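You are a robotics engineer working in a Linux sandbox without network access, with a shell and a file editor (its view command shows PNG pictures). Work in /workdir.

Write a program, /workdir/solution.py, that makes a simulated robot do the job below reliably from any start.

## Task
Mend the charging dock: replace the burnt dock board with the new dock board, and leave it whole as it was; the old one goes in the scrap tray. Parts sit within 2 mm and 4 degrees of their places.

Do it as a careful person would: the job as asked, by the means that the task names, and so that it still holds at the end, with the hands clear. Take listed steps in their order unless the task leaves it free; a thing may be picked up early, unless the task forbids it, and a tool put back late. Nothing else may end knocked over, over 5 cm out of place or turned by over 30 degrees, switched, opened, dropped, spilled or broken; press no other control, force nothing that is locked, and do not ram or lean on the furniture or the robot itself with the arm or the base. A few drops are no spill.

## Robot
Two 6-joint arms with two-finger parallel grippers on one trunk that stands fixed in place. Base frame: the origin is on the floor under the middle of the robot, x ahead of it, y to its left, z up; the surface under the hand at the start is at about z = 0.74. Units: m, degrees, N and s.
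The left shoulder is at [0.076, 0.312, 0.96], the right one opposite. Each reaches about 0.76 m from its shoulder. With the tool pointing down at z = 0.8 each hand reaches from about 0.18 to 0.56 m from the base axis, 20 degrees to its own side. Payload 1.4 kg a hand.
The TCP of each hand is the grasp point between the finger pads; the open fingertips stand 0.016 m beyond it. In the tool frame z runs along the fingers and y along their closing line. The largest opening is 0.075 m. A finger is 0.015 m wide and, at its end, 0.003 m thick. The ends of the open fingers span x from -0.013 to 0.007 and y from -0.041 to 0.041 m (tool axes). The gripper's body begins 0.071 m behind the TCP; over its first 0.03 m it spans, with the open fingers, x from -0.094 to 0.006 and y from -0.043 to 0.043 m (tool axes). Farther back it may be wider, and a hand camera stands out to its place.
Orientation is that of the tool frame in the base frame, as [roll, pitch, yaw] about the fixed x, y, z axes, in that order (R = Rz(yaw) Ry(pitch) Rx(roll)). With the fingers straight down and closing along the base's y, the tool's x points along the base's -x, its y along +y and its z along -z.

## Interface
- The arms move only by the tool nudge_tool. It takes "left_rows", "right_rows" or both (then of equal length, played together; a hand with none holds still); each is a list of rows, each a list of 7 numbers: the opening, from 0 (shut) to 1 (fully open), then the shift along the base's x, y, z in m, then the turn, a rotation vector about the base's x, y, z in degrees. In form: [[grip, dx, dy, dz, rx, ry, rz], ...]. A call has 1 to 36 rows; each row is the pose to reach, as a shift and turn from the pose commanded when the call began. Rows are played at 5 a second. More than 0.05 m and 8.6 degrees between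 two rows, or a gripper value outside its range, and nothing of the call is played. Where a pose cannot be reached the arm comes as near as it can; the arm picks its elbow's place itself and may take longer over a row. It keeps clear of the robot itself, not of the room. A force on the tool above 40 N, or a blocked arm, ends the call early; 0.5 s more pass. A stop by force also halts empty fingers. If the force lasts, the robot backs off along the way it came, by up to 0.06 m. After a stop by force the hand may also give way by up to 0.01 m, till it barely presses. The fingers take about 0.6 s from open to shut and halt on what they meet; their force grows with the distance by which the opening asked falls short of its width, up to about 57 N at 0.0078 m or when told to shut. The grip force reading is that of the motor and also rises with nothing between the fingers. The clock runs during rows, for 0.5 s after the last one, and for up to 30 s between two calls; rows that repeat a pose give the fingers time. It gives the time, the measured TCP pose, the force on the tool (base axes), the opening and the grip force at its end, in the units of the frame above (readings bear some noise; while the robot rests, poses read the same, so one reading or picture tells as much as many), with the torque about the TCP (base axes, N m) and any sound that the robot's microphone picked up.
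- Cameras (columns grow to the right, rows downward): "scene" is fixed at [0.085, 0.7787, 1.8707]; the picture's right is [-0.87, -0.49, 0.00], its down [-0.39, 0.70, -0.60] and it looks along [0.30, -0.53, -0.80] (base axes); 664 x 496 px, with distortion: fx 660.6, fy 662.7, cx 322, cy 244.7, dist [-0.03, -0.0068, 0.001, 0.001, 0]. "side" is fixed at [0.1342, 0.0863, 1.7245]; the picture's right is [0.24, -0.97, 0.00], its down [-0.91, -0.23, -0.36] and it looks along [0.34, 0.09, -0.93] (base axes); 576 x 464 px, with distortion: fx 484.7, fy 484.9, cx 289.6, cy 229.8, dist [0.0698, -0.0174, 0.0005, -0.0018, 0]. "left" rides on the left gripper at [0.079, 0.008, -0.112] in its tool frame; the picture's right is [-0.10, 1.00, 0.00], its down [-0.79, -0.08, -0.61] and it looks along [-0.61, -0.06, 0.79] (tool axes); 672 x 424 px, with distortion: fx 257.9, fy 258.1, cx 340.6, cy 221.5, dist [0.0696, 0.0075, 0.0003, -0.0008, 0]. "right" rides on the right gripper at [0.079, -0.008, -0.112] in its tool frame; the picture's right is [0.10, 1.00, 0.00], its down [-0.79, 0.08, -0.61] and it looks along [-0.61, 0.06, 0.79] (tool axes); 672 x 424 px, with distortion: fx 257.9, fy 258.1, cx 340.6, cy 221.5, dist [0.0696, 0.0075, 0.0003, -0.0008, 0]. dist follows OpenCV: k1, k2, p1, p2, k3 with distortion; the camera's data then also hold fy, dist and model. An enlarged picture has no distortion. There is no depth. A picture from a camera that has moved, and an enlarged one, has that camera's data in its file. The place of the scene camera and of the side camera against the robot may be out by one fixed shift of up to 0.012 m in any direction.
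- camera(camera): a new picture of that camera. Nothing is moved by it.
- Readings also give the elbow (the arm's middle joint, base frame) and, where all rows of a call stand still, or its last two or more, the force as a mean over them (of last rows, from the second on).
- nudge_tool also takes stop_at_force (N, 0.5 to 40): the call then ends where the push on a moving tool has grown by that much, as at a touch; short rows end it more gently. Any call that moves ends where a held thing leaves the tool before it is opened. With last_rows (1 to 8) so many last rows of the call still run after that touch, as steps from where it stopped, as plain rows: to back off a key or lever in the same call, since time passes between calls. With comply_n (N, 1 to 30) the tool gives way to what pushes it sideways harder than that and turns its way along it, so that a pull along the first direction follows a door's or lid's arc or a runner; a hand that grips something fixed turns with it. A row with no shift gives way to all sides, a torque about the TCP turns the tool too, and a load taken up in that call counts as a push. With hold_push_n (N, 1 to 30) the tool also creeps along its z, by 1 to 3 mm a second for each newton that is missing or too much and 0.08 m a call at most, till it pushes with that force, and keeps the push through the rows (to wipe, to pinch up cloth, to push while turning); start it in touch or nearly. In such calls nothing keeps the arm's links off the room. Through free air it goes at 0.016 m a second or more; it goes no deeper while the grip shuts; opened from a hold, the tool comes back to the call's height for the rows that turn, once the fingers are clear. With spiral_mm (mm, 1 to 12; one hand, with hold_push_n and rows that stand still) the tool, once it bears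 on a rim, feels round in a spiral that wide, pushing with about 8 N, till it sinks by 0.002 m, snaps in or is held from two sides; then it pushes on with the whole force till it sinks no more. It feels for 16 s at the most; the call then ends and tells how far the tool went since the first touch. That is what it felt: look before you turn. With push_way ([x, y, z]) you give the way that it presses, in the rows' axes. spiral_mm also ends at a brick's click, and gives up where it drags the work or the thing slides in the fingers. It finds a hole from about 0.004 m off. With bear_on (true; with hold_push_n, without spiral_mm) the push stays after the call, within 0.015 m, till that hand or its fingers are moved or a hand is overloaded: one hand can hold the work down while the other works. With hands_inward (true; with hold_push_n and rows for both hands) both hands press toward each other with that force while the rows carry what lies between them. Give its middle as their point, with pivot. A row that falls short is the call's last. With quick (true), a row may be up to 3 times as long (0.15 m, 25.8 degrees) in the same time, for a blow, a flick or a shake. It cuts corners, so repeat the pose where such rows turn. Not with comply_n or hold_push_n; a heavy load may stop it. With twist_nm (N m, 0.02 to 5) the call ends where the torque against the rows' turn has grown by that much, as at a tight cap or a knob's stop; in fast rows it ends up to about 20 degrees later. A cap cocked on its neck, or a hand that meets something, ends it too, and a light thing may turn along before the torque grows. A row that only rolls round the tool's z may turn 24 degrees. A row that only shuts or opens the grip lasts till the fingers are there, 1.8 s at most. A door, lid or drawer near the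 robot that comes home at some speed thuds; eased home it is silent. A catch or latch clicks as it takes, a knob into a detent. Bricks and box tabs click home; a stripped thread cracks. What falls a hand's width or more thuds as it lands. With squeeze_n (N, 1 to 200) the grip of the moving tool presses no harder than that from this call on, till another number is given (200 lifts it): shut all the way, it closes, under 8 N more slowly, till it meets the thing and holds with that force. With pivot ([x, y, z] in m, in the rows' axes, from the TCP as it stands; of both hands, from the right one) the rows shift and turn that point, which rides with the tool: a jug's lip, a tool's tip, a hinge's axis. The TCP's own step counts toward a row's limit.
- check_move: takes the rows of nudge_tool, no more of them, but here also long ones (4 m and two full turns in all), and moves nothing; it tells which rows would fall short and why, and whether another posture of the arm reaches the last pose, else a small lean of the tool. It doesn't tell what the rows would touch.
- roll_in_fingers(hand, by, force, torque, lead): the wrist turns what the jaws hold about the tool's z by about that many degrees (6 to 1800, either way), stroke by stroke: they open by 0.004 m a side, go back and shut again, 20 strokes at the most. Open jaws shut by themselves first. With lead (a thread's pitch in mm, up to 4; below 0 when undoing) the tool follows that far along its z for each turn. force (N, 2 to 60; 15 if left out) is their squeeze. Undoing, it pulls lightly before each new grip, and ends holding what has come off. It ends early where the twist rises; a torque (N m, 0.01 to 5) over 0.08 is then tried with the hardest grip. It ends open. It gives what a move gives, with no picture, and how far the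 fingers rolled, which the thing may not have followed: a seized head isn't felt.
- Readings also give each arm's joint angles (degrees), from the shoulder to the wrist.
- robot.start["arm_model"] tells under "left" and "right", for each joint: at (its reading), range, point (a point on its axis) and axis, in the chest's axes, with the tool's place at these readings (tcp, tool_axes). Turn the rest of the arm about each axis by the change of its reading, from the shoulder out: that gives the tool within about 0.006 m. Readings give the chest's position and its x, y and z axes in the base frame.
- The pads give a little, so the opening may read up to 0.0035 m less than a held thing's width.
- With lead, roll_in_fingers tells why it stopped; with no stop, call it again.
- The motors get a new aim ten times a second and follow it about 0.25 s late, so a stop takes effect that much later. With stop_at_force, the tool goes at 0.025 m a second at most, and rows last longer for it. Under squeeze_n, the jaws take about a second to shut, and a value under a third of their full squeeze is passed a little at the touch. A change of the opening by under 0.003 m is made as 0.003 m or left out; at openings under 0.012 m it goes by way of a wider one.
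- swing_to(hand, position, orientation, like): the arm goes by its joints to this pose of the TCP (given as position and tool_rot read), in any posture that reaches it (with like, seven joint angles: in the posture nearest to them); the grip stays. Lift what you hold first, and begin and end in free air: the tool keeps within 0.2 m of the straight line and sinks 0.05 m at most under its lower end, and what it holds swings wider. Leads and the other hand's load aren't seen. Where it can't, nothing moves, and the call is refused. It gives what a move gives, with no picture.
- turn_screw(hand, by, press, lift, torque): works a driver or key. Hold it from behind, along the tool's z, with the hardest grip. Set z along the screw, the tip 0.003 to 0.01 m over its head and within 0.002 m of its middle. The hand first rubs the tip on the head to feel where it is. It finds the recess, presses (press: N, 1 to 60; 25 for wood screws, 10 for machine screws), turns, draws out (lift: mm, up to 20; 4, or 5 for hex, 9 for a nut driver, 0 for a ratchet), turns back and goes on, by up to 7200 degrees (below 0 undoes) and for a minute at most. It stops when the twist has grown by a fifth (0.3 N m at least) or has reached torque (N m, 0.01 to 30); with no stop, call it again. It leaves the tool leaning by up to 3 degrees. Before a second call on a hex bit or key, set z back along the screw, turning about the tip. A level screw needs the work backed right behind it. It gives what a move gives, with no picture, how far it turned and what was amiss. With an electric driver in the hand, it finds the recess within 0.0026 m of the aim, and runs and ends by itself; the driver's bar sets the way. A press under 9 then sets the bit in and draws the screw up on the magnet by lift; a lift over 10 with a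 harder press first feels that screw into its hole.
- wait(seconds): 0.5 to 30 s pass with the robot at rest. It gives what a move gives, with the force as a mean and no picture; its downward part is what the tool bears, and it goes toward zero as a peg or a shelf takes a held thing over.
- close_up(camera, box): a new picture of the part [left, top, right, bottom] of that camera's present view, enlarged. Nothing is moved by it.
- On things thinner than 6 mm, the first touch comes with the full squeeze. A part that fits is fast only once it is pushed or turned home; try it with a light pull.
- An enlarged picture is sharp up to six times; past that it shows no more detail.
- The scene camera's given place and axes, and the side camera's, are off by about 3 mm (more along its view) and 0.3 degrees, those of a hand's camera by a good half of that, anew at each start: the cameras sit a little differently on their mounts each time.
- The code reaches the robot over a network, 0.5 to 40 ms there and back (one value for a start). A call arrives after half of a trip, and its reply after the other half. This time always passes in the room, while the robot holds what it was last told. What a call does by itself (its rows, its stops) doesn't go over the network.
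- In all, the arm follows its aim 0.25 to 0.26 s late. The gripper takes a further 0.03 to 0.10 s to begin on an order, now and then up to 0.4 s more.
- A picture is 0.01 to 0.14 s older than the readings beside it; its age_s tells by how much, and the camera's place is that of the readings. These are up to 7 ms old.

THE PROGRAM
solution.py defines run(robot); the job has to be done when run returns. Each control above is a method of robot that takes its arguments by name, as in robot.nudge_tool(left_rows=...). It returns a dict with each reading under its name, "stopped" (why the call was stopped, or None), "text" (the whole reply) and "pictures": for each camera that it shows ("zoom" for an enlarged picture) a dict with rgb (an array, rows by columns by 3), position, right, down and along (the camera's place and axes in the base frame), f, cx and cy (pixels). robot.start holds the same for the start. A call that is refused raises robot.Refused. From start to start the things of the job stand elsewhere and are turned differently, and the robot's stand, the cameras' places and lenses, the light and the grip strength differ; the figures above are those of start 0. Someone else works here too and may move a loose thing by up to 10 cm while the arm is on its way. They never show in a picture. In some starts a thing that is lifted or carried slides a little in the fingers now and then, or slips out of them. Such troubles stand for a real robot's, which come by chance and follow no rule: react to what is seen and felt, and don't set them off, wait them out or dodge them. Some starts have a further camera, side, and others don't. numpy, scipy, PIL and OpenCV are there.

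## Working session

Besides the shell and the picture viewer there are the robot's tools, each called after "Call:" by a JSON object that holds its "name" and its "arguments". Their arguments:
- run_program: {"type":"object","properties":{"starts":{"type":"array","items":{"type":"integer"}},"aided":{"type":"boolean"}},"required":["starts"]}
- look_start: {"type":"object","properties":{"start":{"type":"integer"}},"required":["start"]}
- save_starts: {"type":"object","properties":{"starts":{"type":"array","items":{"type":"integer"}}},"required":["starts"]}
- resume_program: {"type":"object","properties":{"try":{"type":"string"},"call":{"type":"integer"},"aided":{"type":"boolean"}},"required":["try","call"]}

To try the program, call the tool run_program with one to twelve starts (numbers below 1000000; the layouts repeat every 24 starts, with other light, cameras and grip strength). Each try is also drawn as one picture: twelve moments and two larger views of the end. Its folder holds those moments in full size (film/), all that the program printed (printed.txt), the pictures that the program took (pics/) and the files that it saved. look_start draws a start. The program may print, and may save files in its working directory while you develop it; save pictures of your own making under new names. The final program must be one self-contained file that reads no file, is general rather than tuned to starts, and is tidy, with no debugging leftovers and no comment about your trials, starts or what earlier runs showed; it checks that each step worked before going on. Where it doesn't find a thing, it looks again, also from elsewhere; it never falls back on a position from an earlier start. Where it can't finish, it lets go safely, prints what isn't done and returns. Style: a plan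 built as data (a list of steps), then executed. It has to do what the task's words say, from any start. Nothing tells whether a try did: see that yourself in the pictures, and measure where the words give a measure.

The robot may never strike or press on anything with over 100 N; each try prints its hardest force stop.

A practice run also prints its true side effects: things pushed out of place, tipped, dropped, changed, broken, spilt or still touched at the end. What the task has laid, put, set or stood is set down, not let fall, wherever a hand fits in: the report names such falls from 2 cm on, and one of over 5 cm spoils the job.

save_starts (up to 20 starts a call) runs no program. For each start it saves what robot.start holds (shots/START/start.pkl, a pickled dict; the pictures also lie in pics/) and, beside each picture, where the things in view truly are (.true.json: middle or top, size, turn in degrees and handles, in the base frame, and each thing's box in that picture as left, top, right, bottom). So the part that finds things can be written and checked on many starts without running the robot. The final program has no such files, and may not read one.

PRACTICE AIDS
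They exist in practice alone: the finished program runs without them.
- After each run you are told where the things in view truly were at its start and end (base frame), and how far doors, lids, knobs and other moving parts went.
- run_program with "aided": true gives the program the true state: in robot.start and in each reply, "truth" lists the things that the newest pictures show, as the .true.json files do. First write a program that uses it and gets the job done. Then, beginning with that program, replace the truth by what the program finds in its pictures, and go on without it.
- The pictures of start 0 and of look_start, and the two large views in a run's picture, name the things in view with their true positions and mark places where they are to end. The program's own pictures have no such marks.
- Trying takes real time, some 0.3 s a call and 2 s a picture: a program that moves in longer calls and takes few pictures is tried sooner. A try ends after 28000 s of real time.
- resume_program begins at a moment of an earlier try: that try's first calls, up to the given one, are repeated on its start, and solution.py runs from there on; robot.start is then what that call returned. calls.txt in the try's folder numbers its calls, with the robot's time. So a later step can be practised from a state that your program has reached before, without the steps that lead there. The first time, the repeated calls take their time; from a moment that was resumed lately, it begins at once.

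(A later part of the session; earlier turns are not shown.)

```bash
cd /workdir && cat src/p7_job.py; cat devhooks.py; cat t11.py
```

```text
# ---------------------------------------------------------------- the job

WEIGHTS = {'base': 0.7, 'cover': 0.5, 'weight': 2.2, 'new board': 0.1, 'burnt board': 0.1}  # N

# For each part (mm): how far above its seat it begins to fit closely, how high it may seem when it is in,
# and how far beyond the seat it has to be held for the camera to see the base.
Fitting = namedtuple('Fitting', 'entry proud beyond')
FITTINGS = {'new board': Fitting(5, 3.0, 0), 'weight': Fitting(15, 4.5, 20), 'cover': Fitting(7, 3.8, 35)}
ATTEMPTS = 6
Step = namedtuple('Step', 'what action thing')


def raised(T, height):
    return shift(z=height) @ T


def tilt_of(T):
    return math.acos(min(T[2, 2], 1))


class Job(Rig):
    """The steps of the job. Each can be begun again from wherever a mishap has left things."""

    def __init__(self, robot):
        super().__init__(robot)
        for part in ('burnt board', 'weight', 'cover'):
            self.world.put(part, 'base', shift(z=SEATS[part]), spread((0.7, 0.7, 0.2), (0.3, 0.3, 1)))
        self.latched, self.home = True, None

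    # -------- holding

    def holder(self, name):
        return self.world.parent[name] if self.world.parent.get(name) in HANDS else None

    def is_gripping(self, hand):
        return self.grip[hand] == 0 and self.world.opening[hand] > 1.2 * MM

    def drive(self, paths, push=None, step=0.02):
        super().drive(paths, push, step)
        for hand in paths:
            if self.world.within(hand) and not self.is_gripping(hand):
                raise Mishap(f'the {self.world.within(hand)[0]} has slipped out')

    def top_of(self, name):
        return ['base'] * (self.world.parent[name] == 'base') + [name]

    def grasp(self, name, grip):
        """Bring the open fingers round a thing, looking on the way down, and shut them."""
        world, hand = self.world, grip.hand

        def tool(height):
            return world.at(name) @ raised(grip.pose, height)

        self.park(HANDS[hand == 'left'])
        self.fingers(hand, grip.opening)
        self.travel(hand, tool(RISE + 0.02))
        for height in (RISE, 0.018, 0.0):
            self.watch(hand, *self.top_of(name))
            self.settle(hand, tool(height), 1.5 * MM, 2)
        if not self.look(hand, name) and norm(between(world.at(hand), tool(0))[:3]) > 1.8 * MM:
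            self.settle(hand, tool(0))
        self.fingers(hand, 0.0, grip.squeeze)
        if abs(world.opening[hand] - grip.width + 1 * MM) > 3 * MM:
            self.doubted.add(name)
            raise Mishap(f'the fingers have not got the {name}')
        if world.parent[name] == 'base':
            world.loosen('base', spread((0.7, 0.7, 0), (0, 0, 0.7)))
        if name == 'base' and self.home is None:
            self.home = world.at(name)
        world.hang(name, hand, spread(0.8, 1))

    def lift(self, name):
        world, hand = self.world, self.holder(name)
        start = world.at(hand)
        self.load[hand] = sum(WEIGHTS[part] for part in world.within(name))
        for height in (0.01, 0.022, RISE):
            self.settle(hand, raised(start, height), 2 * MM, 2, 0.006)
        world.loosen(name, spread(1.5, 2))
        self.watch(hand, name)

    def release(self, name, parent, opening):
        """Let go of a thing that is supported, and take the hand up from it."""
        world, hand = self.world, self.holder(name)
        self.load[hand] = 0.0
        self.bear({hand: 0})
        world.hang(name, parent, spread((0.8, 0.8, 1.5), 1.5))
        self.fingers(hand, opening)
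        self.settle(hand, raised(world.at(hand), RISE), 4 * MM, 2)

    def lower(self, name, goal, depth=4 * MM):
        """Take a held thing down till it is borne by what is under it, near this pose."""
        world, hand = self.world, self.holder(name)
        tool = goal @ inv(world.value[name])
        for extra in (0, 5 * MM, 10 * MM):
            aim = raised(tool, -depth - extra)
            self.drive({hand: self.line(hand, aim)}, {hand: 0}, 0.004)
            if world.at(hand)[2, 3] > aim[2, 3] + 2.2 * MM:
                return
        raise Mishap(f'nothing bears the {name}')

    def set_down(self, name, goal, opening, parent=None):
        """Set a held thing on the table, or on the tray's floor; the goal is given in the parent's frame."""
        world, hand = self.world, self.holder(name)

        def tool(height):
            return raised(world.at(parent) @ goal @ inv(world.value[name]), height)

        self.travel(hand, tool(RISE if parent else 0.025))
        world.loosen(name, spread(2, 2.5))
        self.watch(hand, name, *[parent] * bool(parent))
        self.settle(hand, tool(6 * MM), 2 * MM, 2)
        self.lower(name, world.at(parent) @ goal)
        self.release(name, parent, opening)
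        world.lay(name, (world.at(parent) @ goal)[2, 3])
        self.watch(hand, name)

    def misfit(self, name):
        """How a part lies off its seat, in the base's frame."""
        return between(self.world.at('base') @ shift(z=SEATS[name]), self.world.at(name))

    def is_seated(self, name):
        off = self.misfit(name)
        highest = apply(twist(off), model(name).corners * (1, 1, 0))[:, 2].max()
        return norm(off[:2]) < 2.5 * MM and abs(off[5]) < 4 * DEG and highest < FITTINGS[name].proud * MM

    def insert(self, name, opening):
        """Line a held part up over its seat, lower it, and try again till it goes all the way down.

        The part hides the base, so each attempt begins a little beyond the seat, where the camera sees past it.
        """
        world, hand, entry = self.world, self.holder(name), FITTINGS[name].entry * MM + 0.003

        def tool(height, beyond=0.0):
            T = world.at('base') @ shift(z=SEATS[name] + height) @ inv(world.value[name])
            return pose(p=-beyond * unit(T[:3, 0] * (1, 1, 0))) @ T

        for _ in range(4):
            self.travel(hand, tool(RISE, FITTINGS[name].beyond * MM))
            world.loosen(name, spread(2, 2.5))
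            for height in (RISE - 0.004, entry + 0.008):
                self.watch(hand, name, 'base')
                self.settle(hand, tool(height), 1.5 * MM, 2)
            for check in range(4):
                world.loosen(name, spread(0.5, 0.5))
                self.watch(hand, name, 'base')
                off = self.misfit(name)
                if check and norm(off[:2]) < 0.7 * MM and norm(off[3:]) < 0.9 * DEG and abs(off[2] - entry) < 0.002 or check == 3:
                    break
                self.settle(hand, tool(entry), 0.6 * MM, 4)
            self.lower(name, world.at('base') @ shift(z=SEATS[name]))
            self.bear({hand: self.load[hand] + 2})
            world.loosen(name, spread(0.5, 1))
            self.watch(hand, name, 'base')
            if self.is_seated(name):
                self.release(name, 'base', opening)
                self.watch(hand, 'base', name)
                return
            self.settle(hand, raised(world.at(hand), RISE - self.misfit(name)[2]), 2 * MM, 2)
            world.loosen('base', spread((1.5, 1.5, 0), (0, 0, 1.5)))
        raise Mishap(f'the {name} does not go into its seat')

    def carry(self, name, goals, parent=None):
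        """Take a thing to the best of the goals, with stops on the table if no one grip will do.

        `goals` gives the poses, in the parent's frame, and their costs.
        """
        world = self.world
        for _ in range(4):
            self.make_sure(name, parent)
            if not self.holder(name):
                self.grasp(name, self.leg(name, goals, parent)[0])
            if not self.load[self.holder(name)]:
                self.lift(name)
            grip, last, place = self.leg(name, goals, parent)
            if last is None:
                self.set_down(name, place, grip.opening)
            elif parent == 'base':
                return self.insert(name, grip.opening)
            else:
                return self.set_down(name, inv(world.at(parent)) @ place, grip.opening, parent)
        raise Mishap(f'the {name} has not got to its place')

    def leg(self, name, goals, parent):
        poses, prices = goals()
        if not np.isfinite(prices).any():
            raise Mishap(f'there is no room for the {name}')
        return self.planner.leg(name, self.world.at(parent) @ poses, prices, parent)

    def make_sure(self, *names):
        """Look over the table; these things, or what they sit in, must be found."""
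        needed = [self.world.chain(name)[-1] if name in self.world.value else name for name in names if name]
        lost = set(self.survey(needed)) & set(needed)
        if lost:
            raise Mishap(f"the {' and the '.join(sorted(lost))} cannot be found")

    def weigh(self, hand):
        """What hangs on the hand (N). Rising and then sinking a little cancels the joints' friction."""
        start, forces = self.world.at(hand), []
        for height in (0.012, 0.007):
            self.drive({hand: self.line(hand, raised(start, height))}, {hand: 0}, 0.004)
            forces.append(self.note(self.robot.wait(seconds=1.5))[hand + '_wrist_force'][2])
        print('WEIGH', forces)
        return -np.mean(forces)

    # -------- steps

    def look_round(self, _):
        self.survey()
        for hand in HANDS:
            self.park(hand)
            for opening in (0.03, 0.065):
                self.fingers(hand, opening)
                self.calibrate(hand)
        self.survey(ROUGH)
        self.make_sure('base', 'new board', 'tray')

    def fetch(self, dock):
        self.make_sure(dock)
        places, costs = self.planner.work_places()
        if costs[0] < min(costs.min() + 4, np.inf) and not self.holder(dock):
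            return
        self.carry(dock, lambda: (places[1:], costs[1:]))

    def hold_down(self, way):
        """Bring the helping hand's fingertips to bear on the plug."""
        world, helper = self.world, way.helper
        self.fingers(helper, 0.0)
        self.travel(helper, world.at('base') @ raised(way.path[0], 0.015))
        for goal in way.path[:-1]:
            self.watch(helper, 'base')
            self.settle(helper, world.at('base') @ goal, 1.5 * MM)
        for _ in range(3):
            self.watch(helper, 'base')
            self.settle(helper, world.at('base') @ way.path[-2], 1 * MM)
            for depth in (-4 * MM, 2.5 * MM):
                self.drive({helper: self.line(helper, world.at('base') @ shift(0, 1 * MM, -depth) @ way.path[-1])}, {helper: 0}, 0.004)
            self.bear({helper: 4})
            self.watch(helper, 'base')
            x, y, z = (inv(world.at('base')) @ world.at(helper) - way.path[-1])[:3, 3] / MM
            print('TIP', x, y, z)
            if abs(x) < 5 and y > -2.5 and z > -6:
                return
            self.settle(helper, raised(world.at(helper), (6 - z) * MM), 2 * MM, 2)
        raise Mishap('the fingertips do not stay on the plug')

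    def unlatch(self, cover):
        """Pull the cover off its catches while the other hand holds the rest of the dock down."""
        world = self.world
        if not self.latched:
            return
        self.make_sure('base')
        way = self.planner.best_pull(world.at('base'), self.planner.pull_estimates(world.at('base')[None])[0], 40)[1]
        if way is None or self.holder('base'):
            self.fetch('base')
            raise Mishap('the dock was out of the reach of both hands')
        hand, helper = way.grip.hand, way.helper
        self.grasp(cover, way.grip._replace(pose=shift(z=-SEATS[cover]) @ way.grip.pose))
        world.hang(cover, 'base', spread(0, 0))
        self.hold_down(way)
        start, self.heard = {name: world.at(name) for name in HANDS}, ''
        try:
            for force in np.arange(3, 32, 1.5):
                self.bear({hand: -force, helper: min(force + 2, 26)}, start)
                if 'pop' in self.heard or world.at(hand)[2, 3] > start[hand][2, 3] + 0.005 + 0.0002 * force:
                    break
        finally:
            self.latched = 'pop' not in self.heard
            self.bear({hand: 0, helper: 0}, start)
        world.put(cover, hand, inv(start[hand]) @ world.at(cover), spread(1.5, 2))
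        world.loosen('base', spread((1.5, 1.5, 0), (0, 0, 1.5)))
        higher = max(world.at(helper)[2, 3] - start[helper][2, 3], 0) + 0.003
        for goal in way.path[-2::-1]:
            self.settle(helper, world.at('base') @ raised(goal, higher), 3 * MM, 2)
        self.park(helper)
        if self.latched and self.weigh(hand) > 1.8:
            self.lower(cover, world.at('base') @ shift(z=SEATS[cover]))
            self.release(cover, 'base', way.grip.opening)
            raise Mishap('the cover has not come off')
        self.latched = False

    def set_aside(self, name):
        def spots():
            poses, prices = self.planner.free_spots(name)
            return poses, prices + remoteness(poses, self.world.at(name))

        if self.world.parent[name] is not None or name in self.doubted:
            self.carry(name, spots)

    def is_scrapped(self, name):
        P = apply(inv(self.world.at('tray')) @ self.world.at(name), model(name).corners * (1, 1, 0))
        return (np.abs(P) < (0.064, 0.049, 0.02)).all() and not self.holder(name) and name not in self.doubted

    def scrap(self, name):
        if not self.is_scrapped(name):
            self.carry(name, lambda: (flat(0, 0, np.arange(24) * math.pi / 12, 4 * MM), np.zeros(24)), 'tray')
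        if not self.is_scrapped(name):
            raise Mishap(f'the {name} does not lie in the tray')

    def seat(self, name):
        if self.world.parent[name] != 'base' or name in self.doubted or not self.is_seated(name):
            self.carry(name, lambda: (shift(z=SEATS[name])[None], np.zeros(1)), 'base')
        if not self.is_seated(name):
            raise Mishap(f'the {name} is not in its seat')

    def latch(self, cover):
        """Press the cover home. If it is not heard to snap, lifting it a little tells whether the dock hangs on it."""
        world = self.world
        if self.latched:
            return
        self.seat(cover)
        self.make_sure('base')
        grip = self.planner.leg(cover, world.at(cover)[None], np.zeros(1), 'base')[0]
        hand = grip.hand
        self.grasp(cover, grip)
        start, self.heard = {hand: world.at(hand)}, ''
        for force in np.arange(4, 32, 2.5):
            self.bear({hand: force}, start)
            if 'snap' in self.heard:
                break
        self.bear({hand: 0}, start)
        self.latched = 'snap' in self.heard or self.weigh(hand) > 1.8
        if not self.latched:
            self.lift(cover)
            raise Mishap('the cover has not snapped home')
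        self.lower(cover, world.at('base') @ shift(z=SEATS[cover]))
        self.release(cover, 'base', grip.opening)
        world.put(cover, 'base', shift(z=SEATS[cover]), spread(0.2, 0.2))
        world.loosen('base', spread((1.5, 1.5, 0), (0, 0, 1.5)))
        self.watch(hand, 'base')

    def put_back(self, dock):
        def spots():
            x, y = self.home[:2, 3]
            poses, prices = self.planner.free_spots(dock, ((x - 0.04, x + 0.05), (y - 0.04, y + 0.05)), heading(self.home))
            return np.concatenate([poses, self.home[None]]), np.r_[0.2 * prices + 20 * remoteness(poses, self.home), 9]

        if self.home is not None:
            self.carry(dock, spots)

    def withdraw(self, _):
        for hand in HANDS:
            self.park(hand)

    # -------- after a mishap

    def find_fallen(self, name, hand):
        """Look for a thing below where it left the hand. It may lie askew, and on the dock."""
        world, T = self.world, self.world.at(name)
        guesses = flat(T[0, 3], T[1, 3], heading(T), TABLE + np.array([0, 0.008, 0.016]))
        cameras = [hand] + [camera for camera in world.cameras if camera not in HANDS]
        found = any(self.identify(camera, name, guesses, spread((9, 9, 4), (10, 10, 14))) for camera in cameras)
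        if found and name in SEATS and norm(self.misfit(name)[:2]) < 0.03 and world.at(name)[2, 3] > TABLE + 3 * MM:
            world.hang(name, 'base', spread(0, 0))

    def free_hand(self, hand):
        """Take a hand up and out of the work; what it has lifted stays in it."""
        world, held = self.world, self.world.within(hand)[:1]
        fallen = held if not self.is_gripping(hand) else []
        for name in fallen:
            world.hang(name, None, spread(5, 5))
            self.doubted.add(name)
            self.load[hand] = 0.0
        if held and not fallen:
            if self.load[hand]:
                self.settle(hand, raised(world.at(hand), max(TABLE + 0.044 - world.at(held[0])[2, 3], 0.002)), 3 * MM, 2)
            return
        if self.is_gripping(hand):
            self.fingers(hand, min(world.opening[hand] + 0.018, OPEN))
        if world.at(hand)[2, 3] < TABLE + 0.13:
            self.drive({hand: self.line(hand, raised(world.at(hand), 0.02) @ shift(z=-0.03))}, {hand: 0}, 0.008)
        for name in fallen:
            self.fingers(hand, OPEN)
            self.find_fallen(name, hand)
        self.park(hand)

    def recover(self, again):
        """Free the hands; after a second mishap in one step, put down what they hold, too."""
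        for hand in sorted(HANDS, key=self.is_gripping):
            self.free_hand(hand)
        for hand in HANDS:
            if again and self.world.within(hand):
                self.set_aside(self.world.within(hand)[0])
                self.park(hand)

    def give_up(self):
        """Put down whatever is held, by touch if need be, and take the hands clear."""
        world = self.world
        with contextlib.suppress(Mishap, self.robot.Refused):
            self.recover(True)
        for hand in HANDS:
            for name in world.within(hand)[:1]:
                with contextlib.suppress(Mishap, self.robot.Refused):
                    self.lower(name, raised(world.at(name), TABLE - world.at(name)[2, 3]))
                    self.release(name, None, min(world.opening[hand] + 0.018, OPEN))
            with contextlib.suppress(Mishap, self.robot.Refused):
                self.free_hand(hand)

    def perform(self, step):
        """Do a step, again after each mishap; tell whether it got done."""
        for attempt in range(ATTEMPTS):
            try:
                if attempt:
                    self.recover(attempt > 1)
                step.action(self, step.thing)
                return True
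            except (Mishap, self.robot.Refused, np.linalg.LinAlgError) as trouble:
                print(f'While trying to {step.what}: {trouble}')
        return False


PLAN = [
    Step('look over the table', Job.look_round, None),
    Step('bring the dock within reach of both hands', Job.fetch, 'base'),
    Step('pull the cover off', Job.unlatch, 'cover'),
    Step('set the cover aside', Job.set_aside, 'cover'),
    Step('set the weight aside', Job.set_aside, 'weight'),
    Step('put the burnt board in the scrap tray', Job.scrap, 'burnt board'),
    Step('seat the new board', Job.seat, 'new board'),
    Step('seat the weight', Job.seat, 'weight'),
    Step('seat the cover', Job.seat, 'cover'),
    Step('press the cover home', Job.latch, 'cover'),
    Step('put the dock back where it stood', Job.put_back, 'base'),
    Step('take the hands clear', Job.withdraw, None),
]


def run(robot):
    job = Job(robot)
    for i, step in enumerate(PLAN):
        if not job.perform(step):
            job.give_up()
            print('Not done: ' + '; '.join(step.what for step in PLAN[i:]) + '.')
            return
    print('The dock is mended, and the burnt board lies in the scrap tray.')


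# ================= development hooks (not part of the final program)
import time, pickle, traceback, os
np.set_printoptions(precision=1, suppress=True, linewidth=220)
_N = {'dock base': ('base', 10.15), 'dock cover': ('cover', 30.85), 'steel weight': ('weight', 4), 'new dock board': ('new board', 14.3),
      'burnt dock board': ('burnt board', 14.3), 'scrap tray': ('tray', 14), 'board rest': ('rest', 7), 'rubber stamp': ('stamp', 39), 'leaflet': ('leaflet', 133)}
_S = dict(calls=0, pics=0, truth={}, pic=None, job=None, t0=time.time(), n=0, log=[])
class _Rec:
    def __init__(s, r): s.r = r; s.start = r.start; s.Refused = r.Refused
    def __getattr__(s, n):
        def f(**k):
            out = getattr(s.r, n)(**k); _S['calls'] += 1
            if out.get('pictures'):
                _S['pics'] += 1; _S['truth'] = {_N[t['name']][0]: t for t in out.get('truth') or [] if t['name'] in _N}; _S['rgb'] = list(out['pictures'].values())[0]['rgb']
            x = [l for l in out.get('text', '').split('\n') if 'heard' in l or 'reach' in l]
            if x or out.get('stopped'): print('   !!', _S['calls'], n, out.get('stopped'), x)
            return out
        return f
def _wrap(cls, name, show):
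    old = getattr(cls, name)
    def new(self, *a, **k):
        out = old(self, *a, **k); show(self, out, *a, **k); return out
    setattr(cls, name, new)
def _P(T): return f'({T[0,3]*1000:.0f},{T[1,3]*1000:.0f},{(T[2,3]-TABLE)*1000:.1f} y{heading(T)/DEG:.1f} t{tilt_of(T)/DEG:.1f})'
_U = np.array([1e3] * 3 + [1 / DEG] * 3)
_loc = locate
def locate(picture, figure, guess, cov):
    fit = _loc(picture, figure, guess, cov); _S['last'] = (picture, figure, guess, cov, fit); return fit
_acc = Rig.accept
def _accept(self, camera, name, fit):
    picture, figure, guess, cov, _ = _S['last']; guess, cov = self.world.expect(camera + ' camera', name); held = [o for h in HANDS for o in self.world.within(h) if h not in self.world.chain(name)]; figure = self.world.figure(name, held)
    good = _acc(self, camera, name, fit); t = _S['truth'].get(name); e = ''
    if t:
        h = [v[1] for v in _N.values() if v[0] == name][0]; T = self.world.at(name)
        e = f"err {(apply(T, np.array([[0, 0, h * MM]]))[0] - t['centre']) * 1000} {wrap(heading(T) - t['yaw'] * DEG) / DEG:.1f} tt{t.get('tilt', 0)}"
    m = self.misfit(name) * _U if name in SEATS and self.world.knows('base') and norm(self.misfit(name)[:3]) < .05 else ''
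    print(f"  see#{_S['pics']} c{_S['calls']} {camera} {name} {'ok' if good else 'NO'} q{fit.quality:.2f} s{fit.share:.2f} c{fit.colour:.2f} inn {between(guess, fit.pose) * _U} sd {np.sqrt(np.diag(cov)) * _U} {_P(self.world.at(name))} {e} {m}")
    im = _S['rgb'][:, :, ::-1].copy(); im[picture.mask > 0] = im[picture.mask > 0] * .75
    for T, c in ((guess, (0, 0, 255)), (fit.pose, (0, 255, 0) if good else (0, 255, 255))):
        for p in picture.project(apply(T, figure.edges(eye_of(T))[0])): cv2.circle(im, tuple(int(v) for v in np.clip(p + .5, -9, 9999)), 0 if c[2] and not c[1] else 1, c, -1)
    cv2.putText(im, f"{_S['pics']} {camera} {name} q{fit.quality:.2f}", (4, 18), 0, .6, (255, 255, 255), 2)
    cv2.imwrite(f"f{_S['pics']:03d}_{name.replace(' ', '')}.jpg", im, [1, 80])
    ok, jpg = cv2.imencode('.png', _S['rgb'])
    _S['log'].append(dict(pic=_S['pics'], camera=camera, name=name, png=jpg, mask=np.packbits(picture.mask), f=picture.f, centre=picture.centre, table=picture.table, guess=guess, cov=cov, fit=fit.pose, good=good, q=fit.quality,
        members=[(n, inv(self.world.at(name)) @ self.world.at(n)) for n in self.world.within(name)], screens=[(n, inv(self.world.at(name)) @ self.world.at(n)) for n in self.world.things() if n not in self.world.within(name) + held], truth=_S['truth']))
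    return good
Rig.accept = _accept
_wrap(Rig, 'settle', lambda s, o, hand, goal, *a, **k: print(f"  settle c{_S['calls']} {hand} {_P(s.world.at(hand))[:-6]} err {(s.world.at(hand)[:3, 3] - goal[:3, 3]) * 1000} {norm(between(goal, s.world.at(hand))[3:]) / DEG:.1f} F{s.readings[hand + '_wrist_force']} e{s.dbg / DEG}"))
_wrap(Rig, 'travel', lambda s, o, hand, goal: print(f"  travel c{_S['calls']} {hand} {_P(s.world.at(hand))} err {(s.world.at(hand)[:3, 3] - goal[:3, 3]) * 1000}"))
_wrap(Rig, 'bear', lambda s, o, pushes, *a: print(f"  bear c{_S['calls']}", *[f"{h} {f} F{s.readings[h + '_wrist_force']} {s.world.at(h)[:3, 3] * 1000} w{s.world.opening[h] * 1000:.1f}" for h, f in pushes.items()]))
_wrap(Rig, 'fingers', lambda s, o, hand, *a: print(f"  fingers c{_S['calls']} {hand} {a} -> {s.world.opening[hand] * 1000:.1f} {s.readings[hand + '_grasp_force']}N"))
_wrap(Rig, 'find', lambda s, o, name, p: print(f"  find {name} {o} in {list(p)}"))
_wrap(Rig, 'calibrate', lambda s, o, hand: print(f"  mount {hand} {s.world.value[hand + ' camera'][:3, 3] * 1000} sd {np.sqrt(np.diag(s.world.expect(hand, hand + ' camera')[1])) * _U}"))
_wrap(Job, 'lower', lambda s, o, name, goal, *a: print(f"  lower c{_S['calls']} {name} {between(goal, s.world.at(name)) * _U} F{s.readings[s.holder(name) + '_wrist_force']}"))
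_wrap(Planner, 'leg', lambda s, o, name, *a: print(f"  leg {name} {o[0].hand} tilt {o[0].tilt} w{o[0].width * 1000:.0f} goal {o[1]} {_P(o[2])} t{time.time() - _S['t0']:.0f}"))
_perf = Job.perform
def _perform(self, step):
    print('STEP', step.what, f"c{_S['calls']} t{time.time() - _S['t0']:.0f}"); return _perf(self, step)
Job.perform = _perform
Rig.dbg = np.zeros(6)
_run = run
def run(robot):
    try: _run(_Rec(robot))
    except Exception: traceback.print_exc(file=__import__('sys').stdout)
    print('calls', _S['calls'], 'pics', _S['pics'], 'time', round(time.time() - _S['t0']), 'cpu', round(time.process_time()))
    pickle.dump(_S['log'], open('fits.pkl', 'wb'))
import pickle,time,glob,json,sys
for f in sorted(glob.glob('src/p[0-5]*.py')): exec(open(f).read())
np.set_printoptions(precision=3,suppress=True,linewidth=200)
NAMES={'base':'dock base','new board':'new dock board','tray':'scrap tray','rest':'board rest','stamp':'rubber stamp','leaflet':'leaflet'}
def setup(s):
  st=pickle.load(open(f'shots/{s}/start.pkl','rb')); w=World(st); truth={}
  for f in glob.glob(f'shots/{s}/pics/*.true.json'):
      d=json.load(open(f))
      for t in (d if isinstance(d,list) else d['things']): truth[t['name']]=t
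  for p in ('burnt board','weight','cover'): w.put(p,'base',shift(z=SEATS[p]),spread(.5,.5))
  for n,k in NAMES.items():
      if k in truth: w.put(n,None,flat(*truth[k]['centre'][:2],truth[k]['yaw']*DEG,truth[k]['centre'][2]-.014 if n=='new board' else TABLE),spread(1,1))
  best=[]
  for cam in ('side','scene'):
      pic=Picture(st['pictures'][cam]); w.mask_robot(pic,cam)
      best+=sweep(pic,w.at(cam+' camera'),Figure(w.members('leaflet')),((.65,1.0),(-.4,.5)),np.radians([-110,-100,-90,-80,-70]))
  sc,T=max(best,key=lambda b:b[0]); w.put('leaflet',None,T,spread(1,1)); print(s,'leaf',round(sc,2),P(T),truth.get('leaflet',{}).get('centre'),truth.get('leaflet',{}).get('yaw'))
  return w
def P(T): return f'({T[0,3]:.2f},{T[1,3]:.2f},{heading(T)/DEG:.0f})'
if __name__=='__main__':
  t=time.time(); print(len(pulls()),time.time()-t)
  for s in map(int,sys.argv[1:]):
    w=setup(s); pl=Planner(w); t=time.time(); docks,costs=pl.work_places(); i=costs.argmin()
    c,way=pl.best_pull(docks[i],pl.pull_estimates(docks[i:i+1])[0])
    line=f'{s} {P(docks[0])} {costs[0]:.1f} -> {P(docks[i])} {costs[i]:.1f} pull {c:.1f} {way.grip.hand[0]}{way.grip.tilt} n{len(costs)} {time.time()-t:.0f}s'
    def go(name,goals,prices,seat=None):
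        global line
        line+=f' |{name[:5]}'; t=time.time()
        for k in range(4):
            try: g,i,T=pl.leg(name,goals,prices,seat)
            except Mishap as e: line+=str(e); return
            line+=f' {g.hand[0]}{g.tilt}'+(P(T) if seat is None or i is None else '')
            if i is not None and seat: w.put(name,seat,inv(w.at(seat))@T,spread(1,1))
            else: w.put(name,None,T,spread(1,1))
            if i is not None: break
        if time.time()-t>3: line+=f' {time.time()-t:.0f}s'
    home=w.at('base')
    if costs[0]>costs[i]+2: go('base',docks[1:],costs[1:])
    for n in ('cover','weight'):
        sp,pr=pl.free_spots(n); go(n,sp,pr+remoteness(sp,w.at(n)))
    g=w.at('tray')@flat(0,0,np.arange(12)*math.pi/6,4*MM); go('burnt board',g,np.zeros(12),'tray')
    for n in ('new board','weight','cover'): go(n,(w.at('base')@shift(z=SEATS[n]))[None],np.zeros(1),'base')
    go('base',home[None],np.zeros(1))
    print(line,flush=True)
```

```bash
cd /workdir && cat tab.py; python3 tab.py; ls shots; ls runs; cat build.sh; cat sm.py lg.py ed.py
```

```text
import json,glob,pickle,sys
for s in range(24):
    seen={}
    for f in sorted(glob.glob(f'shots/{s}/pics/*.true.json')):
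        d=json.load(open(f))
        for t in d['things']: seen[t['name']]=t
    st=pickle.load(open(f'shots/{s}/start.pkl','rb'))
    def g(n):
        t=seen.get(n)
        if not t: return '-'
        c=t['centre']; return f"{c[0]:.3f},{c[1]:.3f},{t['foot_top_z'][0]:.3f} y{t['yaw']:.0f} t{t['tilt']}"
    print(s,'dock',g('dock base'),'|new',g('new dock board'),'|rest',g('board rest'),'|tray',g('scrap tray'),'|stamp',g('rubber stamp')[:11],'|leaf',g('leaflet')[:11], sorted(set(seen)-{'dock base','new dock board','board rest','scrap tray','rubber stamp','leaflet','dock cover','burnt dock board','dock scrap'}), 'side' in st['pictures'], st['chest position'])
0 dock 0.545,0.067,0.740 y-50 t0 |new 0.423,0.079,0.740 y150 t0 |rest 0.505,0.320,0.740 y-86 t0 |tray 0.525,-0.170,0.740 y-93 t0 |stamp 0.325,0.100 |leaf - [] True [-0.0001, 0.0, 0.96]
1 dock 0.527,0.126,0.740 y-134 t0 |new 0.464,0.251,0.740 y50 t0 |rest 0.505,0.370,0.740 y-86 t0 |tray 0.525,-0.120,0.740 y-93 t0 |stamp 0.325,0.150 |leaf - [] True [0.0001, 0.0, 0.9601]
2 dock 0.480,0.028,0.740 y-97 t0 |new 0.529,0.163,0.740 y31 t0 |rest 0.505,0.270,0.740 y-86 t0 |tray 0.525,-0.220,0.740 y-93 t0 |stamp 0.325,0.050 |leaf 0.727,0.097 [] True [0.0, -0.0001, 0.9601]
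3 dock 0.507,0.103,0.740 y-67 t0 |new 0.698,0.303,0.746 y-25 t0 |rest 0.657,0.278,0.740 y-109 t0 |tray 0.656,0.066,0.740 y130 t0 |stamp 0.425,0.100 |leaf - [] True [-0.0002, 0.0002, 0.9599]
4 dock 0.427,0.087,0.740 y-102 t0 |new 0.549,0.156,0.740 y-76 t0 |rest 0.505,0.370,0.740 y-86 t0 |tray 0.525,-0.120,0.740 y-93 t0 |stamp 0.325,0.150 |leaf - [] True [-0.0001, 0.0002, 0.9601]
5 dock 0.568,0.129,0.740 y-114 t0 |new 0.520,0.420,0.740 y-95 t9 |rest 0.546,0.348,0.740 y-111 t0 |tray 0.525,-0.170,0.740 y-93 t0 |stamp 0.325,0.100 |leaf - [] True [0.0001, -0.0001, 0.9601]
6 dock 0.518,0.109,0.740 y-119 t0 |new 0.634,0.346,0.740 y30 t0 |rest 0.555,0.320,0.740 y-86 t0 |tray 0.575,-0.170,0.740 y-93 t0 |stamp 0.375,0.100 |leaf - [] True [-0.0001, 0.0001, 0.96]
7 dock 0.536,0.180,0.740 y-55 t0 |new 0.693,0.332,0.740 y83 t8 |rest 0.655,0.273,0.740 y-96 t0 |tray 0.575,-0.170,0.740 y-93 t0 |stamp 0.375,0.100 |leaf - [] True [0.0, 0.0002, 0.9601]
8 dock 0.520,0.031,0.740 y-97 t0 |new 0.584,0.204,0.740 y-175 t0 |rest 0.555,0.320,0.740 y-86 t0 |tray 0.575,-0.170,0.740 y-93 t0 |stamp 0.375,0.100 |leaf - [] True [0.0001, -0.0002, 0.9598]
9 dock 0.567,0.190,0.740 y-80 t0 |new 0.502,0.389,0.740 y150 t13 |rest 0.491,0.337,0.740 y-114 t0 |tray 0.525,-0.120,0.740 y-93 t0 |stamp 0.325,0.150 |leaf 0.725,0.169 [] True [0.0, 0.0001, 0.96]
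10 dock 0.443,0.128,0.740 y-93 t0 |new 0.601,0.258,0.740 y16 t0 |rest 0.505,0.320,0.740 y-86 t0 |tray 0.525,-0.170,0.740 y-93 t0 |stamp 0.325,0.100 |leaf - [] True [0.0, -0.0001, 0.9601]
11 dock 0.431,0.141,0.740 y-69 t0 |new 0.564,0.145,0.740 y123 t0 |rest 0.505,0.270,0.740 y-86 t0 |tray 0.525,-0.220,0.740 y-93 t0 |stamp 0.325,0.050 |leaf - [] True [-0.0001, 0.0, 0.9599]
12 dock 0.440,-0.001,0.740 y-72 t0 |new 0.597,0.339,0.740 y130 t6 |rest 0.530,0.315,0.740 y-101 t0 |tray 0.525,-0.220,0.740 y-93 t0 |stamp 0.325,0.050 |leaf 0.726,-0.08 [] True [-0.0001, 0.0001, 0.9602]
13 dock 0.441,0.189,0.740 y-84 t0 |new 0.494,0.071,0.740 y-127 t0 |rest 0.505,0.370,0.740 y-86 t0 |tray 0.525,-0.120,0.740 y-93 t0 |stamp 0.325,0.150 |leaf - [] True [0.0002, -0.0, 0.9601]
14 dock 0.489,-0.047,0.740 y-91 t0 |new 0.557,0.166,0.740 y66 t0 |rest 0.505,0.270,0.740 y-86 t0 |tray 0.525,-0.220,0.740 y-93 t0 |stamp 0.325,0.050 |leaf - [] True [0.0001, -0.0001, 0.96]
15 dock 0.467,0.058,0.740 y-88 t0 |new 0.501,0.261,0.740 y173 t6 |rest 0.563,0.203,0.740 y-92 t0 |tray 0.525,-0.220,0.740 y-93 t0 |stamp 0.325,0.050 |leaf - [] True [0.0, 0.0001, 0.9599]
16 dock 0.439,0.038,0.740 y-103 t0 |new 0.578,0.104,0.740 y17 t0 |rest 0.505,0.220,0.740 y-86 t0 |tray 0.525,-0.270,0.740 y-93 t0 |stamp 0.325,0.000 |leaf - [] True [-0.0001, -0.0001, 0.96]
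17 dock 0.424,0.064,0.740 y-100 t0 |new 0.345,0.330,0.740 y59 t10 |rest 0.382,0.291,0.740 y-124 t0 |tray 0.525,-0.170,0.740 y-93 t0 |stamp 0.325,0.100 |leaf 0.730,0.015 [] True [-0.0001, -0.0001, 0.9601]
18 dock 0.478,0.030,0.740 y-64 t0 |new 0.632,0.266,0.740 y105 t0 |rest 0.555,0.320,0.740 y-86 t0 |tray 0.575,-0.170,0.740 y-93 t0 |stamp 0.375,0.100 |leaf - [] True [0.0002, 0.0, 0.9599]
19 dock 0.455,0.043,0.740 y-80 t0 |new 0.478,0.274,0.740 y68 t6 |rest 0.440,0.228,0.740 y-50 t0 |tray 0.525,-0.270,0.740 y-93 t0 |stamp 0.325,0.000 |leaf - [] True [-0.0002, -0.0002, 0.9601]
20 dock 0.443,0.237,0.740 y-114 t0 |new 0.496,0.068,0.740 y-20 t0 |rest 0.505,0.370,0.740 y-86 t0 |tray 0.525,-0.120,0.740 y-93 t0 |stamp 0.325,0.150 |leaf - [] True [-0.0001, 0.0001, 0.96]
21 dock 0.493,-0.085,0.740 y-74 t0 |new 0.488,0.132,0.740 y85 t0 |rest 0.555,0.170,0.740 y-86 t0 |tray 0.575,-0.320,0.740 y-93 t0 |stamp 0.375,-0.05 |leaf - [] True [-0.0, -0.0, 0.9601]
22 dock 0.481,0.092,0.740 y-132 t0 |new 0.574,-0.036,0.740 y-157 t0 |rest 0.555,0.270,0.740 y-86 t0 |tray 0.575,-0.220,0.740 y-93 t0 |stamp 0.375,0.050 |leaf - [] True [0.0, 0.0, 0.9602]
23 dock 0.493,0.144,0.740 y-102 t0 |new 0.483,0.391,0.740 y42 t8 |rest 0.520,0.354,0.740 y-115 t0 |tray 0.575,-0.170,0.740 y-93 t0 |stamp 0.375,0.100 |leaf - [] True [0.0, -0.0001, 0.96]
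0
1
10
100
101
102
103
104
105
106
107
108
109
11
110
111
112
113
114
115
116
117
118
119
12
13
14
15
16
17
18
19
2
20
21
22
23
3
4
5
6
7
8
9
003_start0
004_start13
005_start13
006_start13
007_start13
008_start11
009_start11
010_start11
011_start11
012_start11
013_start11
015_start11
015_start4
016_start11
017_start11
018_start11
019_start11
020_start11
021_start0
021_start11
021_start4
022_start25
022_start27
022_start29
022_start31
022_start33
022_start36
#!/bin/bash
cd /workdir; cat src/p[0-9]*.py > solution.py; [ "$1" = dev ] && cat devhooks.py >> solution.py; python3 -c "import solution" && wc -l solution.py
import sys,re,glob
for d in sorted(glob.glob(f'/workdir/runs/{sys.argv[1]}*/')):
    print('=====',d)
    for l in open(d+'printed.txt'):
        if re.search(r'STEP|While|!!|WEIGH|TIP| NO |False|leg |lower |Traceback|Error|Not done|mended|^calls',l):
            l=re.sub(r' sd \[[^\]]*\]','',l); l=re.sub(r'\s+',' ',l).replace('[ ','[').replace(' ]',']')
            if len(sys.argv)>2 and re.search(r'STEP|leg |lower ',l): continue
            print(l[:170])
import sys,re,glob
t=open(glob.glob(f'/workdir/runs/{sys.argv[1]}*/printed.txt')[0]).read().split('\n')
a=sys.argv[2] if len(sys.argv)>2 else ''; n=int(sys.argv[3]) if len(sys.argv)>3 else 9999
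i=[k for k,l in enumerate(t) if a in l][0]
for l in t[i:i+n]:
    l=re.sub(r' sd \[[^\]]*\]','',l); l=re.sub(r' e\[[^\]]*\]','',l); l=re.sub(r'\s+',' ',l).replace('[ ','[').replace(' ]',']').replace(' t err',') err')
    print(l[:200])
def sub(f, a, b, n=1):
    f=f if '.' in f else __import__('glob').glob(f'/workdir/src/{f}_*.py')[0]
    s=open(f).read(); assert s.count(a)>=1, (f,a); open(f,'w').write(s.replace(a,b) if n==0 else s.replace(a,b,n))
def span(f, a, b, new):
    f=f if '.' in f else __import__('glob').glob(f'/workdir/src/{f}_*.py')[0]
    s=open(f).read(); i=s.index(a); j=s.index(b,i) if b else len(s); open(f,'w').write(s[:i]+new+s[j:])
```

```bash
cd /workdir && (python3 t11.py 0 1 2 3 4 5 6 7 8 9 10 11 > v/t11a.txt 2>&1 &) ; python3 t11.py 12 13 14 15 16 17 18 19 20 21 22 23 > v/t11b.txt 2>&1; sleep 20; grep -v leaf v/t11a.txt v/t11b.txt -h
```

```text
314 1.277510643005371
0 (0.55,0.07,-50) inf -> (0.38,-0.06,-50) 4.4 pull 1.7 l0 n150 8s |base l-12(0.38,-0.06,-50) |cover r0(0.26,-0.15,-60) |weigh l8(0.54,0.15,-60) |burnt r0 |new b l0 |weigh l8 |cover r0 |base l-12(0.55,0.07,-50)
1 (0.53,0.13,-134) inf -> (0.40,0.00,-110) 6.4 pull 4.4 r0 n150 8s |base l16(0.40,0.00,-110) |cover r0(0.26,-0.15,-120) |weigh r0(0.36,-0.25,-120) |burnt r0 |new b l0 |weigh r0 |cover r0 |base l16(0.53,0.13,-134)
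2 (0.48,0.03,-97) inf -> (0.46,0.00,-130) 3.4 pull 2.2 r8 n150 8s |base l16(0.46,0.00,-130) |cover r0(0.32,-0.15,-150) |weigh l0(0.34,0.21,-120) |burnt r0 |new b l8 |weigh l0 |cover r0 |base l16(0.48,0.03,-97)
3 (0.51,0.10,-67) 13.8 -> (0.38,-0.06,-50) 3.3 pull 1.7 l0 n150 8s |base l8(0.38,-0.06,-50) |cover r0(0.26,-0.15,-60) |weigh r0(0.46,-0.23,-60) |burnt l0(0.52,0.19,-60) l45 3s |new b l45(0.52,0.19,-60) l0 6s |weigh r0 |cover r0 |base l8(0.51,0.10,-67)
4 (0.43,0.09,-102) inf -> (0.36,-0.10,-90) 5.5 pull 4.0 r-12 n150 9s |base l0(0.42,0.04,-60) |cover l0(0.32,-0.07,-60) |weigh l0(0.36,0.31,-60) |burnt r0 |new b l8 |weigh l0 |cover l0 |base l0(0.43,0.09,-102)
5 (0.57,0.13,-114) inf -> (0.42,0.22,-60) 4.0 pull 2.2 l0 n150 9s |base l24(0.42,0.22,-60) |cover l0(0.28,0.37,-60) |weigh l0(0.46,0.03,-90) |burnt l0(0.36,-0.09,-60) r0 8s |new b l0 |weigh l0 |cover l0 |base l24(0.57,0.13,-114)
6 (0.52,0.11,-119) inf -> (0.44,0.22,-50) 3.3 pull 1.2 l0 n148 9s |base l16(0.44,0.22,-50) |cover l0(0.34,0.39,-60) |weigh l0(0.26,0.23,-60) |burnt l0(0.40,-0.07,-150) r-12 7s |new b l32(0.52,0.47,30) l0 3s |weigh l0 |cover l0 |base l16(0.52,0.11,-119)
7 (0.54,0.18,-55) 9.4 -> (0.44,0.22,-50) 2.3 pull 1.2 l0 n28 3s |base l8(0.44,0.22,-50) |cover l0(0.46,0.39,-30) |weigh l0(0.26,0.23,-60) |burnt l0(0.40,-0.07,-150) r-12 6s |new b l39(0.54,0.27,60) l0 |weigh l0 |cover l0 |base l8(0.54,0.18,-55)
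8 (0.52,0.03,-97) inf -> (0.38,-0.06,-50) 3.7 pull 1.7 l0 n150 8s |base l24(0.42,-0.08,-110) |cover r0(0.26,-0.07,-120) |weigh r0(0.34,-0.25,-120) |burnt r0 4s |new b l24 3s |weigh r0 |cover r0 |base l24(0.52,0.03,-97)
9 (0.57,0.19,-80) inf -> (0.36,-0.10,-90) 6.6 pull 4.0 r-12 n150 9s |base l16(0.36,-0.10,-90) |cover r0(0.26,-0.25,-60) |weigh r0(0.26,0.01,-120) |burnt r0 |new b l0(0.44,0.05,-150) r0 |weigh r0 |cover r0 |base l16(0.57,0.19,-80)
10 (0.44,0.13,-93) 8.0 -> (0.42,0.18,-80) 3.6 pull 1.9 l-12 n150 9s |base l0(0.42,0.18,-80) |cover l0(0.26,0.27,-90) |weigh l0(0.38,-0.05,-90) |burnt l0(0.26,-0.05,-90) r0 6s |new b l-12 |weigh l0 |cover l0 |base l0(0.44,0.13,-93)
11 (0.43,0.14,-69) 1.8 -> (0.43,0.14,-69) 1.8 pull 1.8 l0 n32 3s |cover l0(0.32,0.31,-60) |weigh l0(0.26,-0.09,-60) |burnt l0(0.44,-0.03,-30) r0 |new b l16(0.44,-0.03,60) l0 |weigh l0 |cover l0 |base l0(0.43,0.14,-69)
314 1.5169119834899902
12 (0.44,-0.00,-72) inf -> (0.42,0.16,-60) 2.5 pull 1.2 l0 n150 9s |base l8(0.42,0.16,-60) |cover l0(0.28,0.31,-60) |weigh l0(0.38,0.41,-60) |burnt l0(0.44,-0.03,-30) r0 4s |new b l24(0.54,0.19,180) l0 |weigh l0 |cover l0 |base l8(0.44,-0.00,-72)
13 (0.44,0.19,-84) inf -> (0.40,0.22,-80) 6.1 pull 4.2 l-12 n150 8s |base l0(0.40,0.22,-80) |cover l0(0.34,0.41,-90) |weigh l0(0.54,0.21,-90) |burnt l0(0.38,-0.03,-90) r0 8s |new b l0 |weigh l0 |cover l0 |base l0(0.44,0.19,-84)
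14 (0.49,-0.05,-91) 12.1 -> (0.46,0.00,-130) 3.6 pull 2.2 r8 n150 8s |base r16(0.42,-0.04,-110) |cover r0(0.26,-0.13,-90) |weigh r0(0.36,-0.25,-120) |burnt r0 |new b l0 |weigh r0 |cover r0 |base r16(0.49,-0.05,-91)
15 (0.47,0.06,-88) inf -> (0.44,0.12,-80) 2.8 pull 1.7 l0 n150 8s |base l8(0.44,0.12,-80) |cover l0(0.28,0.23,-90) |weigh l0(0.40,0.39,-90) |burnt l0(0.40,-0.07,-150) r0 4s |new b l0 |weigh l0 |cover l0 |base l8(0.47,0.06,-88)
16 (0.44,0.04,-103) 7.0 -> (0.42,0.08,-70) 3.5 pull 1.7 l0 n150 8s |base l8(0.42,0.08,-70) |cover l0(0.26,0.17,-90) |weigh l0(0.36,0.35,-60) |burnt r0 5s |new b l24 |weigh l0 |cover l0 |base l8(0.44,0.04,-103)
17 (0.42,0.06,-100) inf -> (0.42,-0.04,-110) 4.4 pull 2.1 r0 n150 9s |base l8(0.42,-0.02,-120) |cover r0(0.28,-0.17,-120) |weigh l0(0.50,0.15,-120) |burnt r0 |new b l0 |weigh l0 |cover r0 |base l8(0.42,0.06,-100)
18 (0.48,0.03,-64) 9.2 -> (0.38,-0.06,-50) 3.1 pull 1.7 l0 n150 8s |base l16(0.44,0.22,-50) |cover l0(0.34,0.39,-60) |weigh l0(0.26,0.23,-60) |burnt l0(0.42,-0.03,30) r-12 6s |new b l32(0.48,0.45,30) l0 |weigh l0 |cover l0 |base l16(0.48,0.03,-64)
19 (0.46,0.04,-80) 7.7 -> (0.44,0.08,-80) 3.3 pull 1.5 l0 n150 8s |base l8(0.44,0.08,-80) |cover l0(0.26,0.17,-90) |weigh l0(0.30,0.35,-90) |burnt r16 5s |new b l0 |weigh l0 |cover l0 |base l8(0.46,0.04,-80)
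20 (0.44,0.24,-114) inf -> (0.40,0.22,-80) 6.4 pull 4.2 l-12 n150 8s |base l0(0.40,0.22,-80) |cover l0(0.34,0.41,-90) |weigh l0(0.56,0.21,-90) |burnt l0(0.38,-0.03,-90) r0 9s |new b l0 |weigh l0 |cover l0 |base l0(0.44,0.24,-114)
21 (0.49,-0.09,-74) inf -> (0.42,0.06,-60) 4.1 pull 1.2 l0 n132 7s |base r16(0.42,0.06,-60) |cover l0(0.28,0.21,-60) |weigh r8(0.52,-0.11,-60) |burnt r0 |new b l0 |weigh r8 |cover l0 |base r16(0.49,-0.09,-74)
22 (0.48,0.09,-132) inf -> (0.46,0.14,-70) 3.1 pull 1.2 l0 n86 5s |base l8(0.46,0.14,-70) |cover l0(0.30,0.21,-90) |weigh l0(0.40,0.37,-60) |burnt l0(0.36,-0.11,120) r0 4s |new b r32(0.40,-0.09,-150) l0 |weigh l0 |cover l0 |base l8(0.48,0.09,-132)
23 (0.49,0.14,-102) inf -> (0.44,0.22,-50) 2.8 pull 1.2 l0 n107 6s |base l8(0.44,0.22,-50) |cover l0(0.30,0.37,-60) |weigh l0(0.26,0.03,-60) |burnt l0(0.40,-0.07,-150) r-12 5s |new b l0 |weigh l0 |cover l0 |base l8(0.49,0.14,-102)
```

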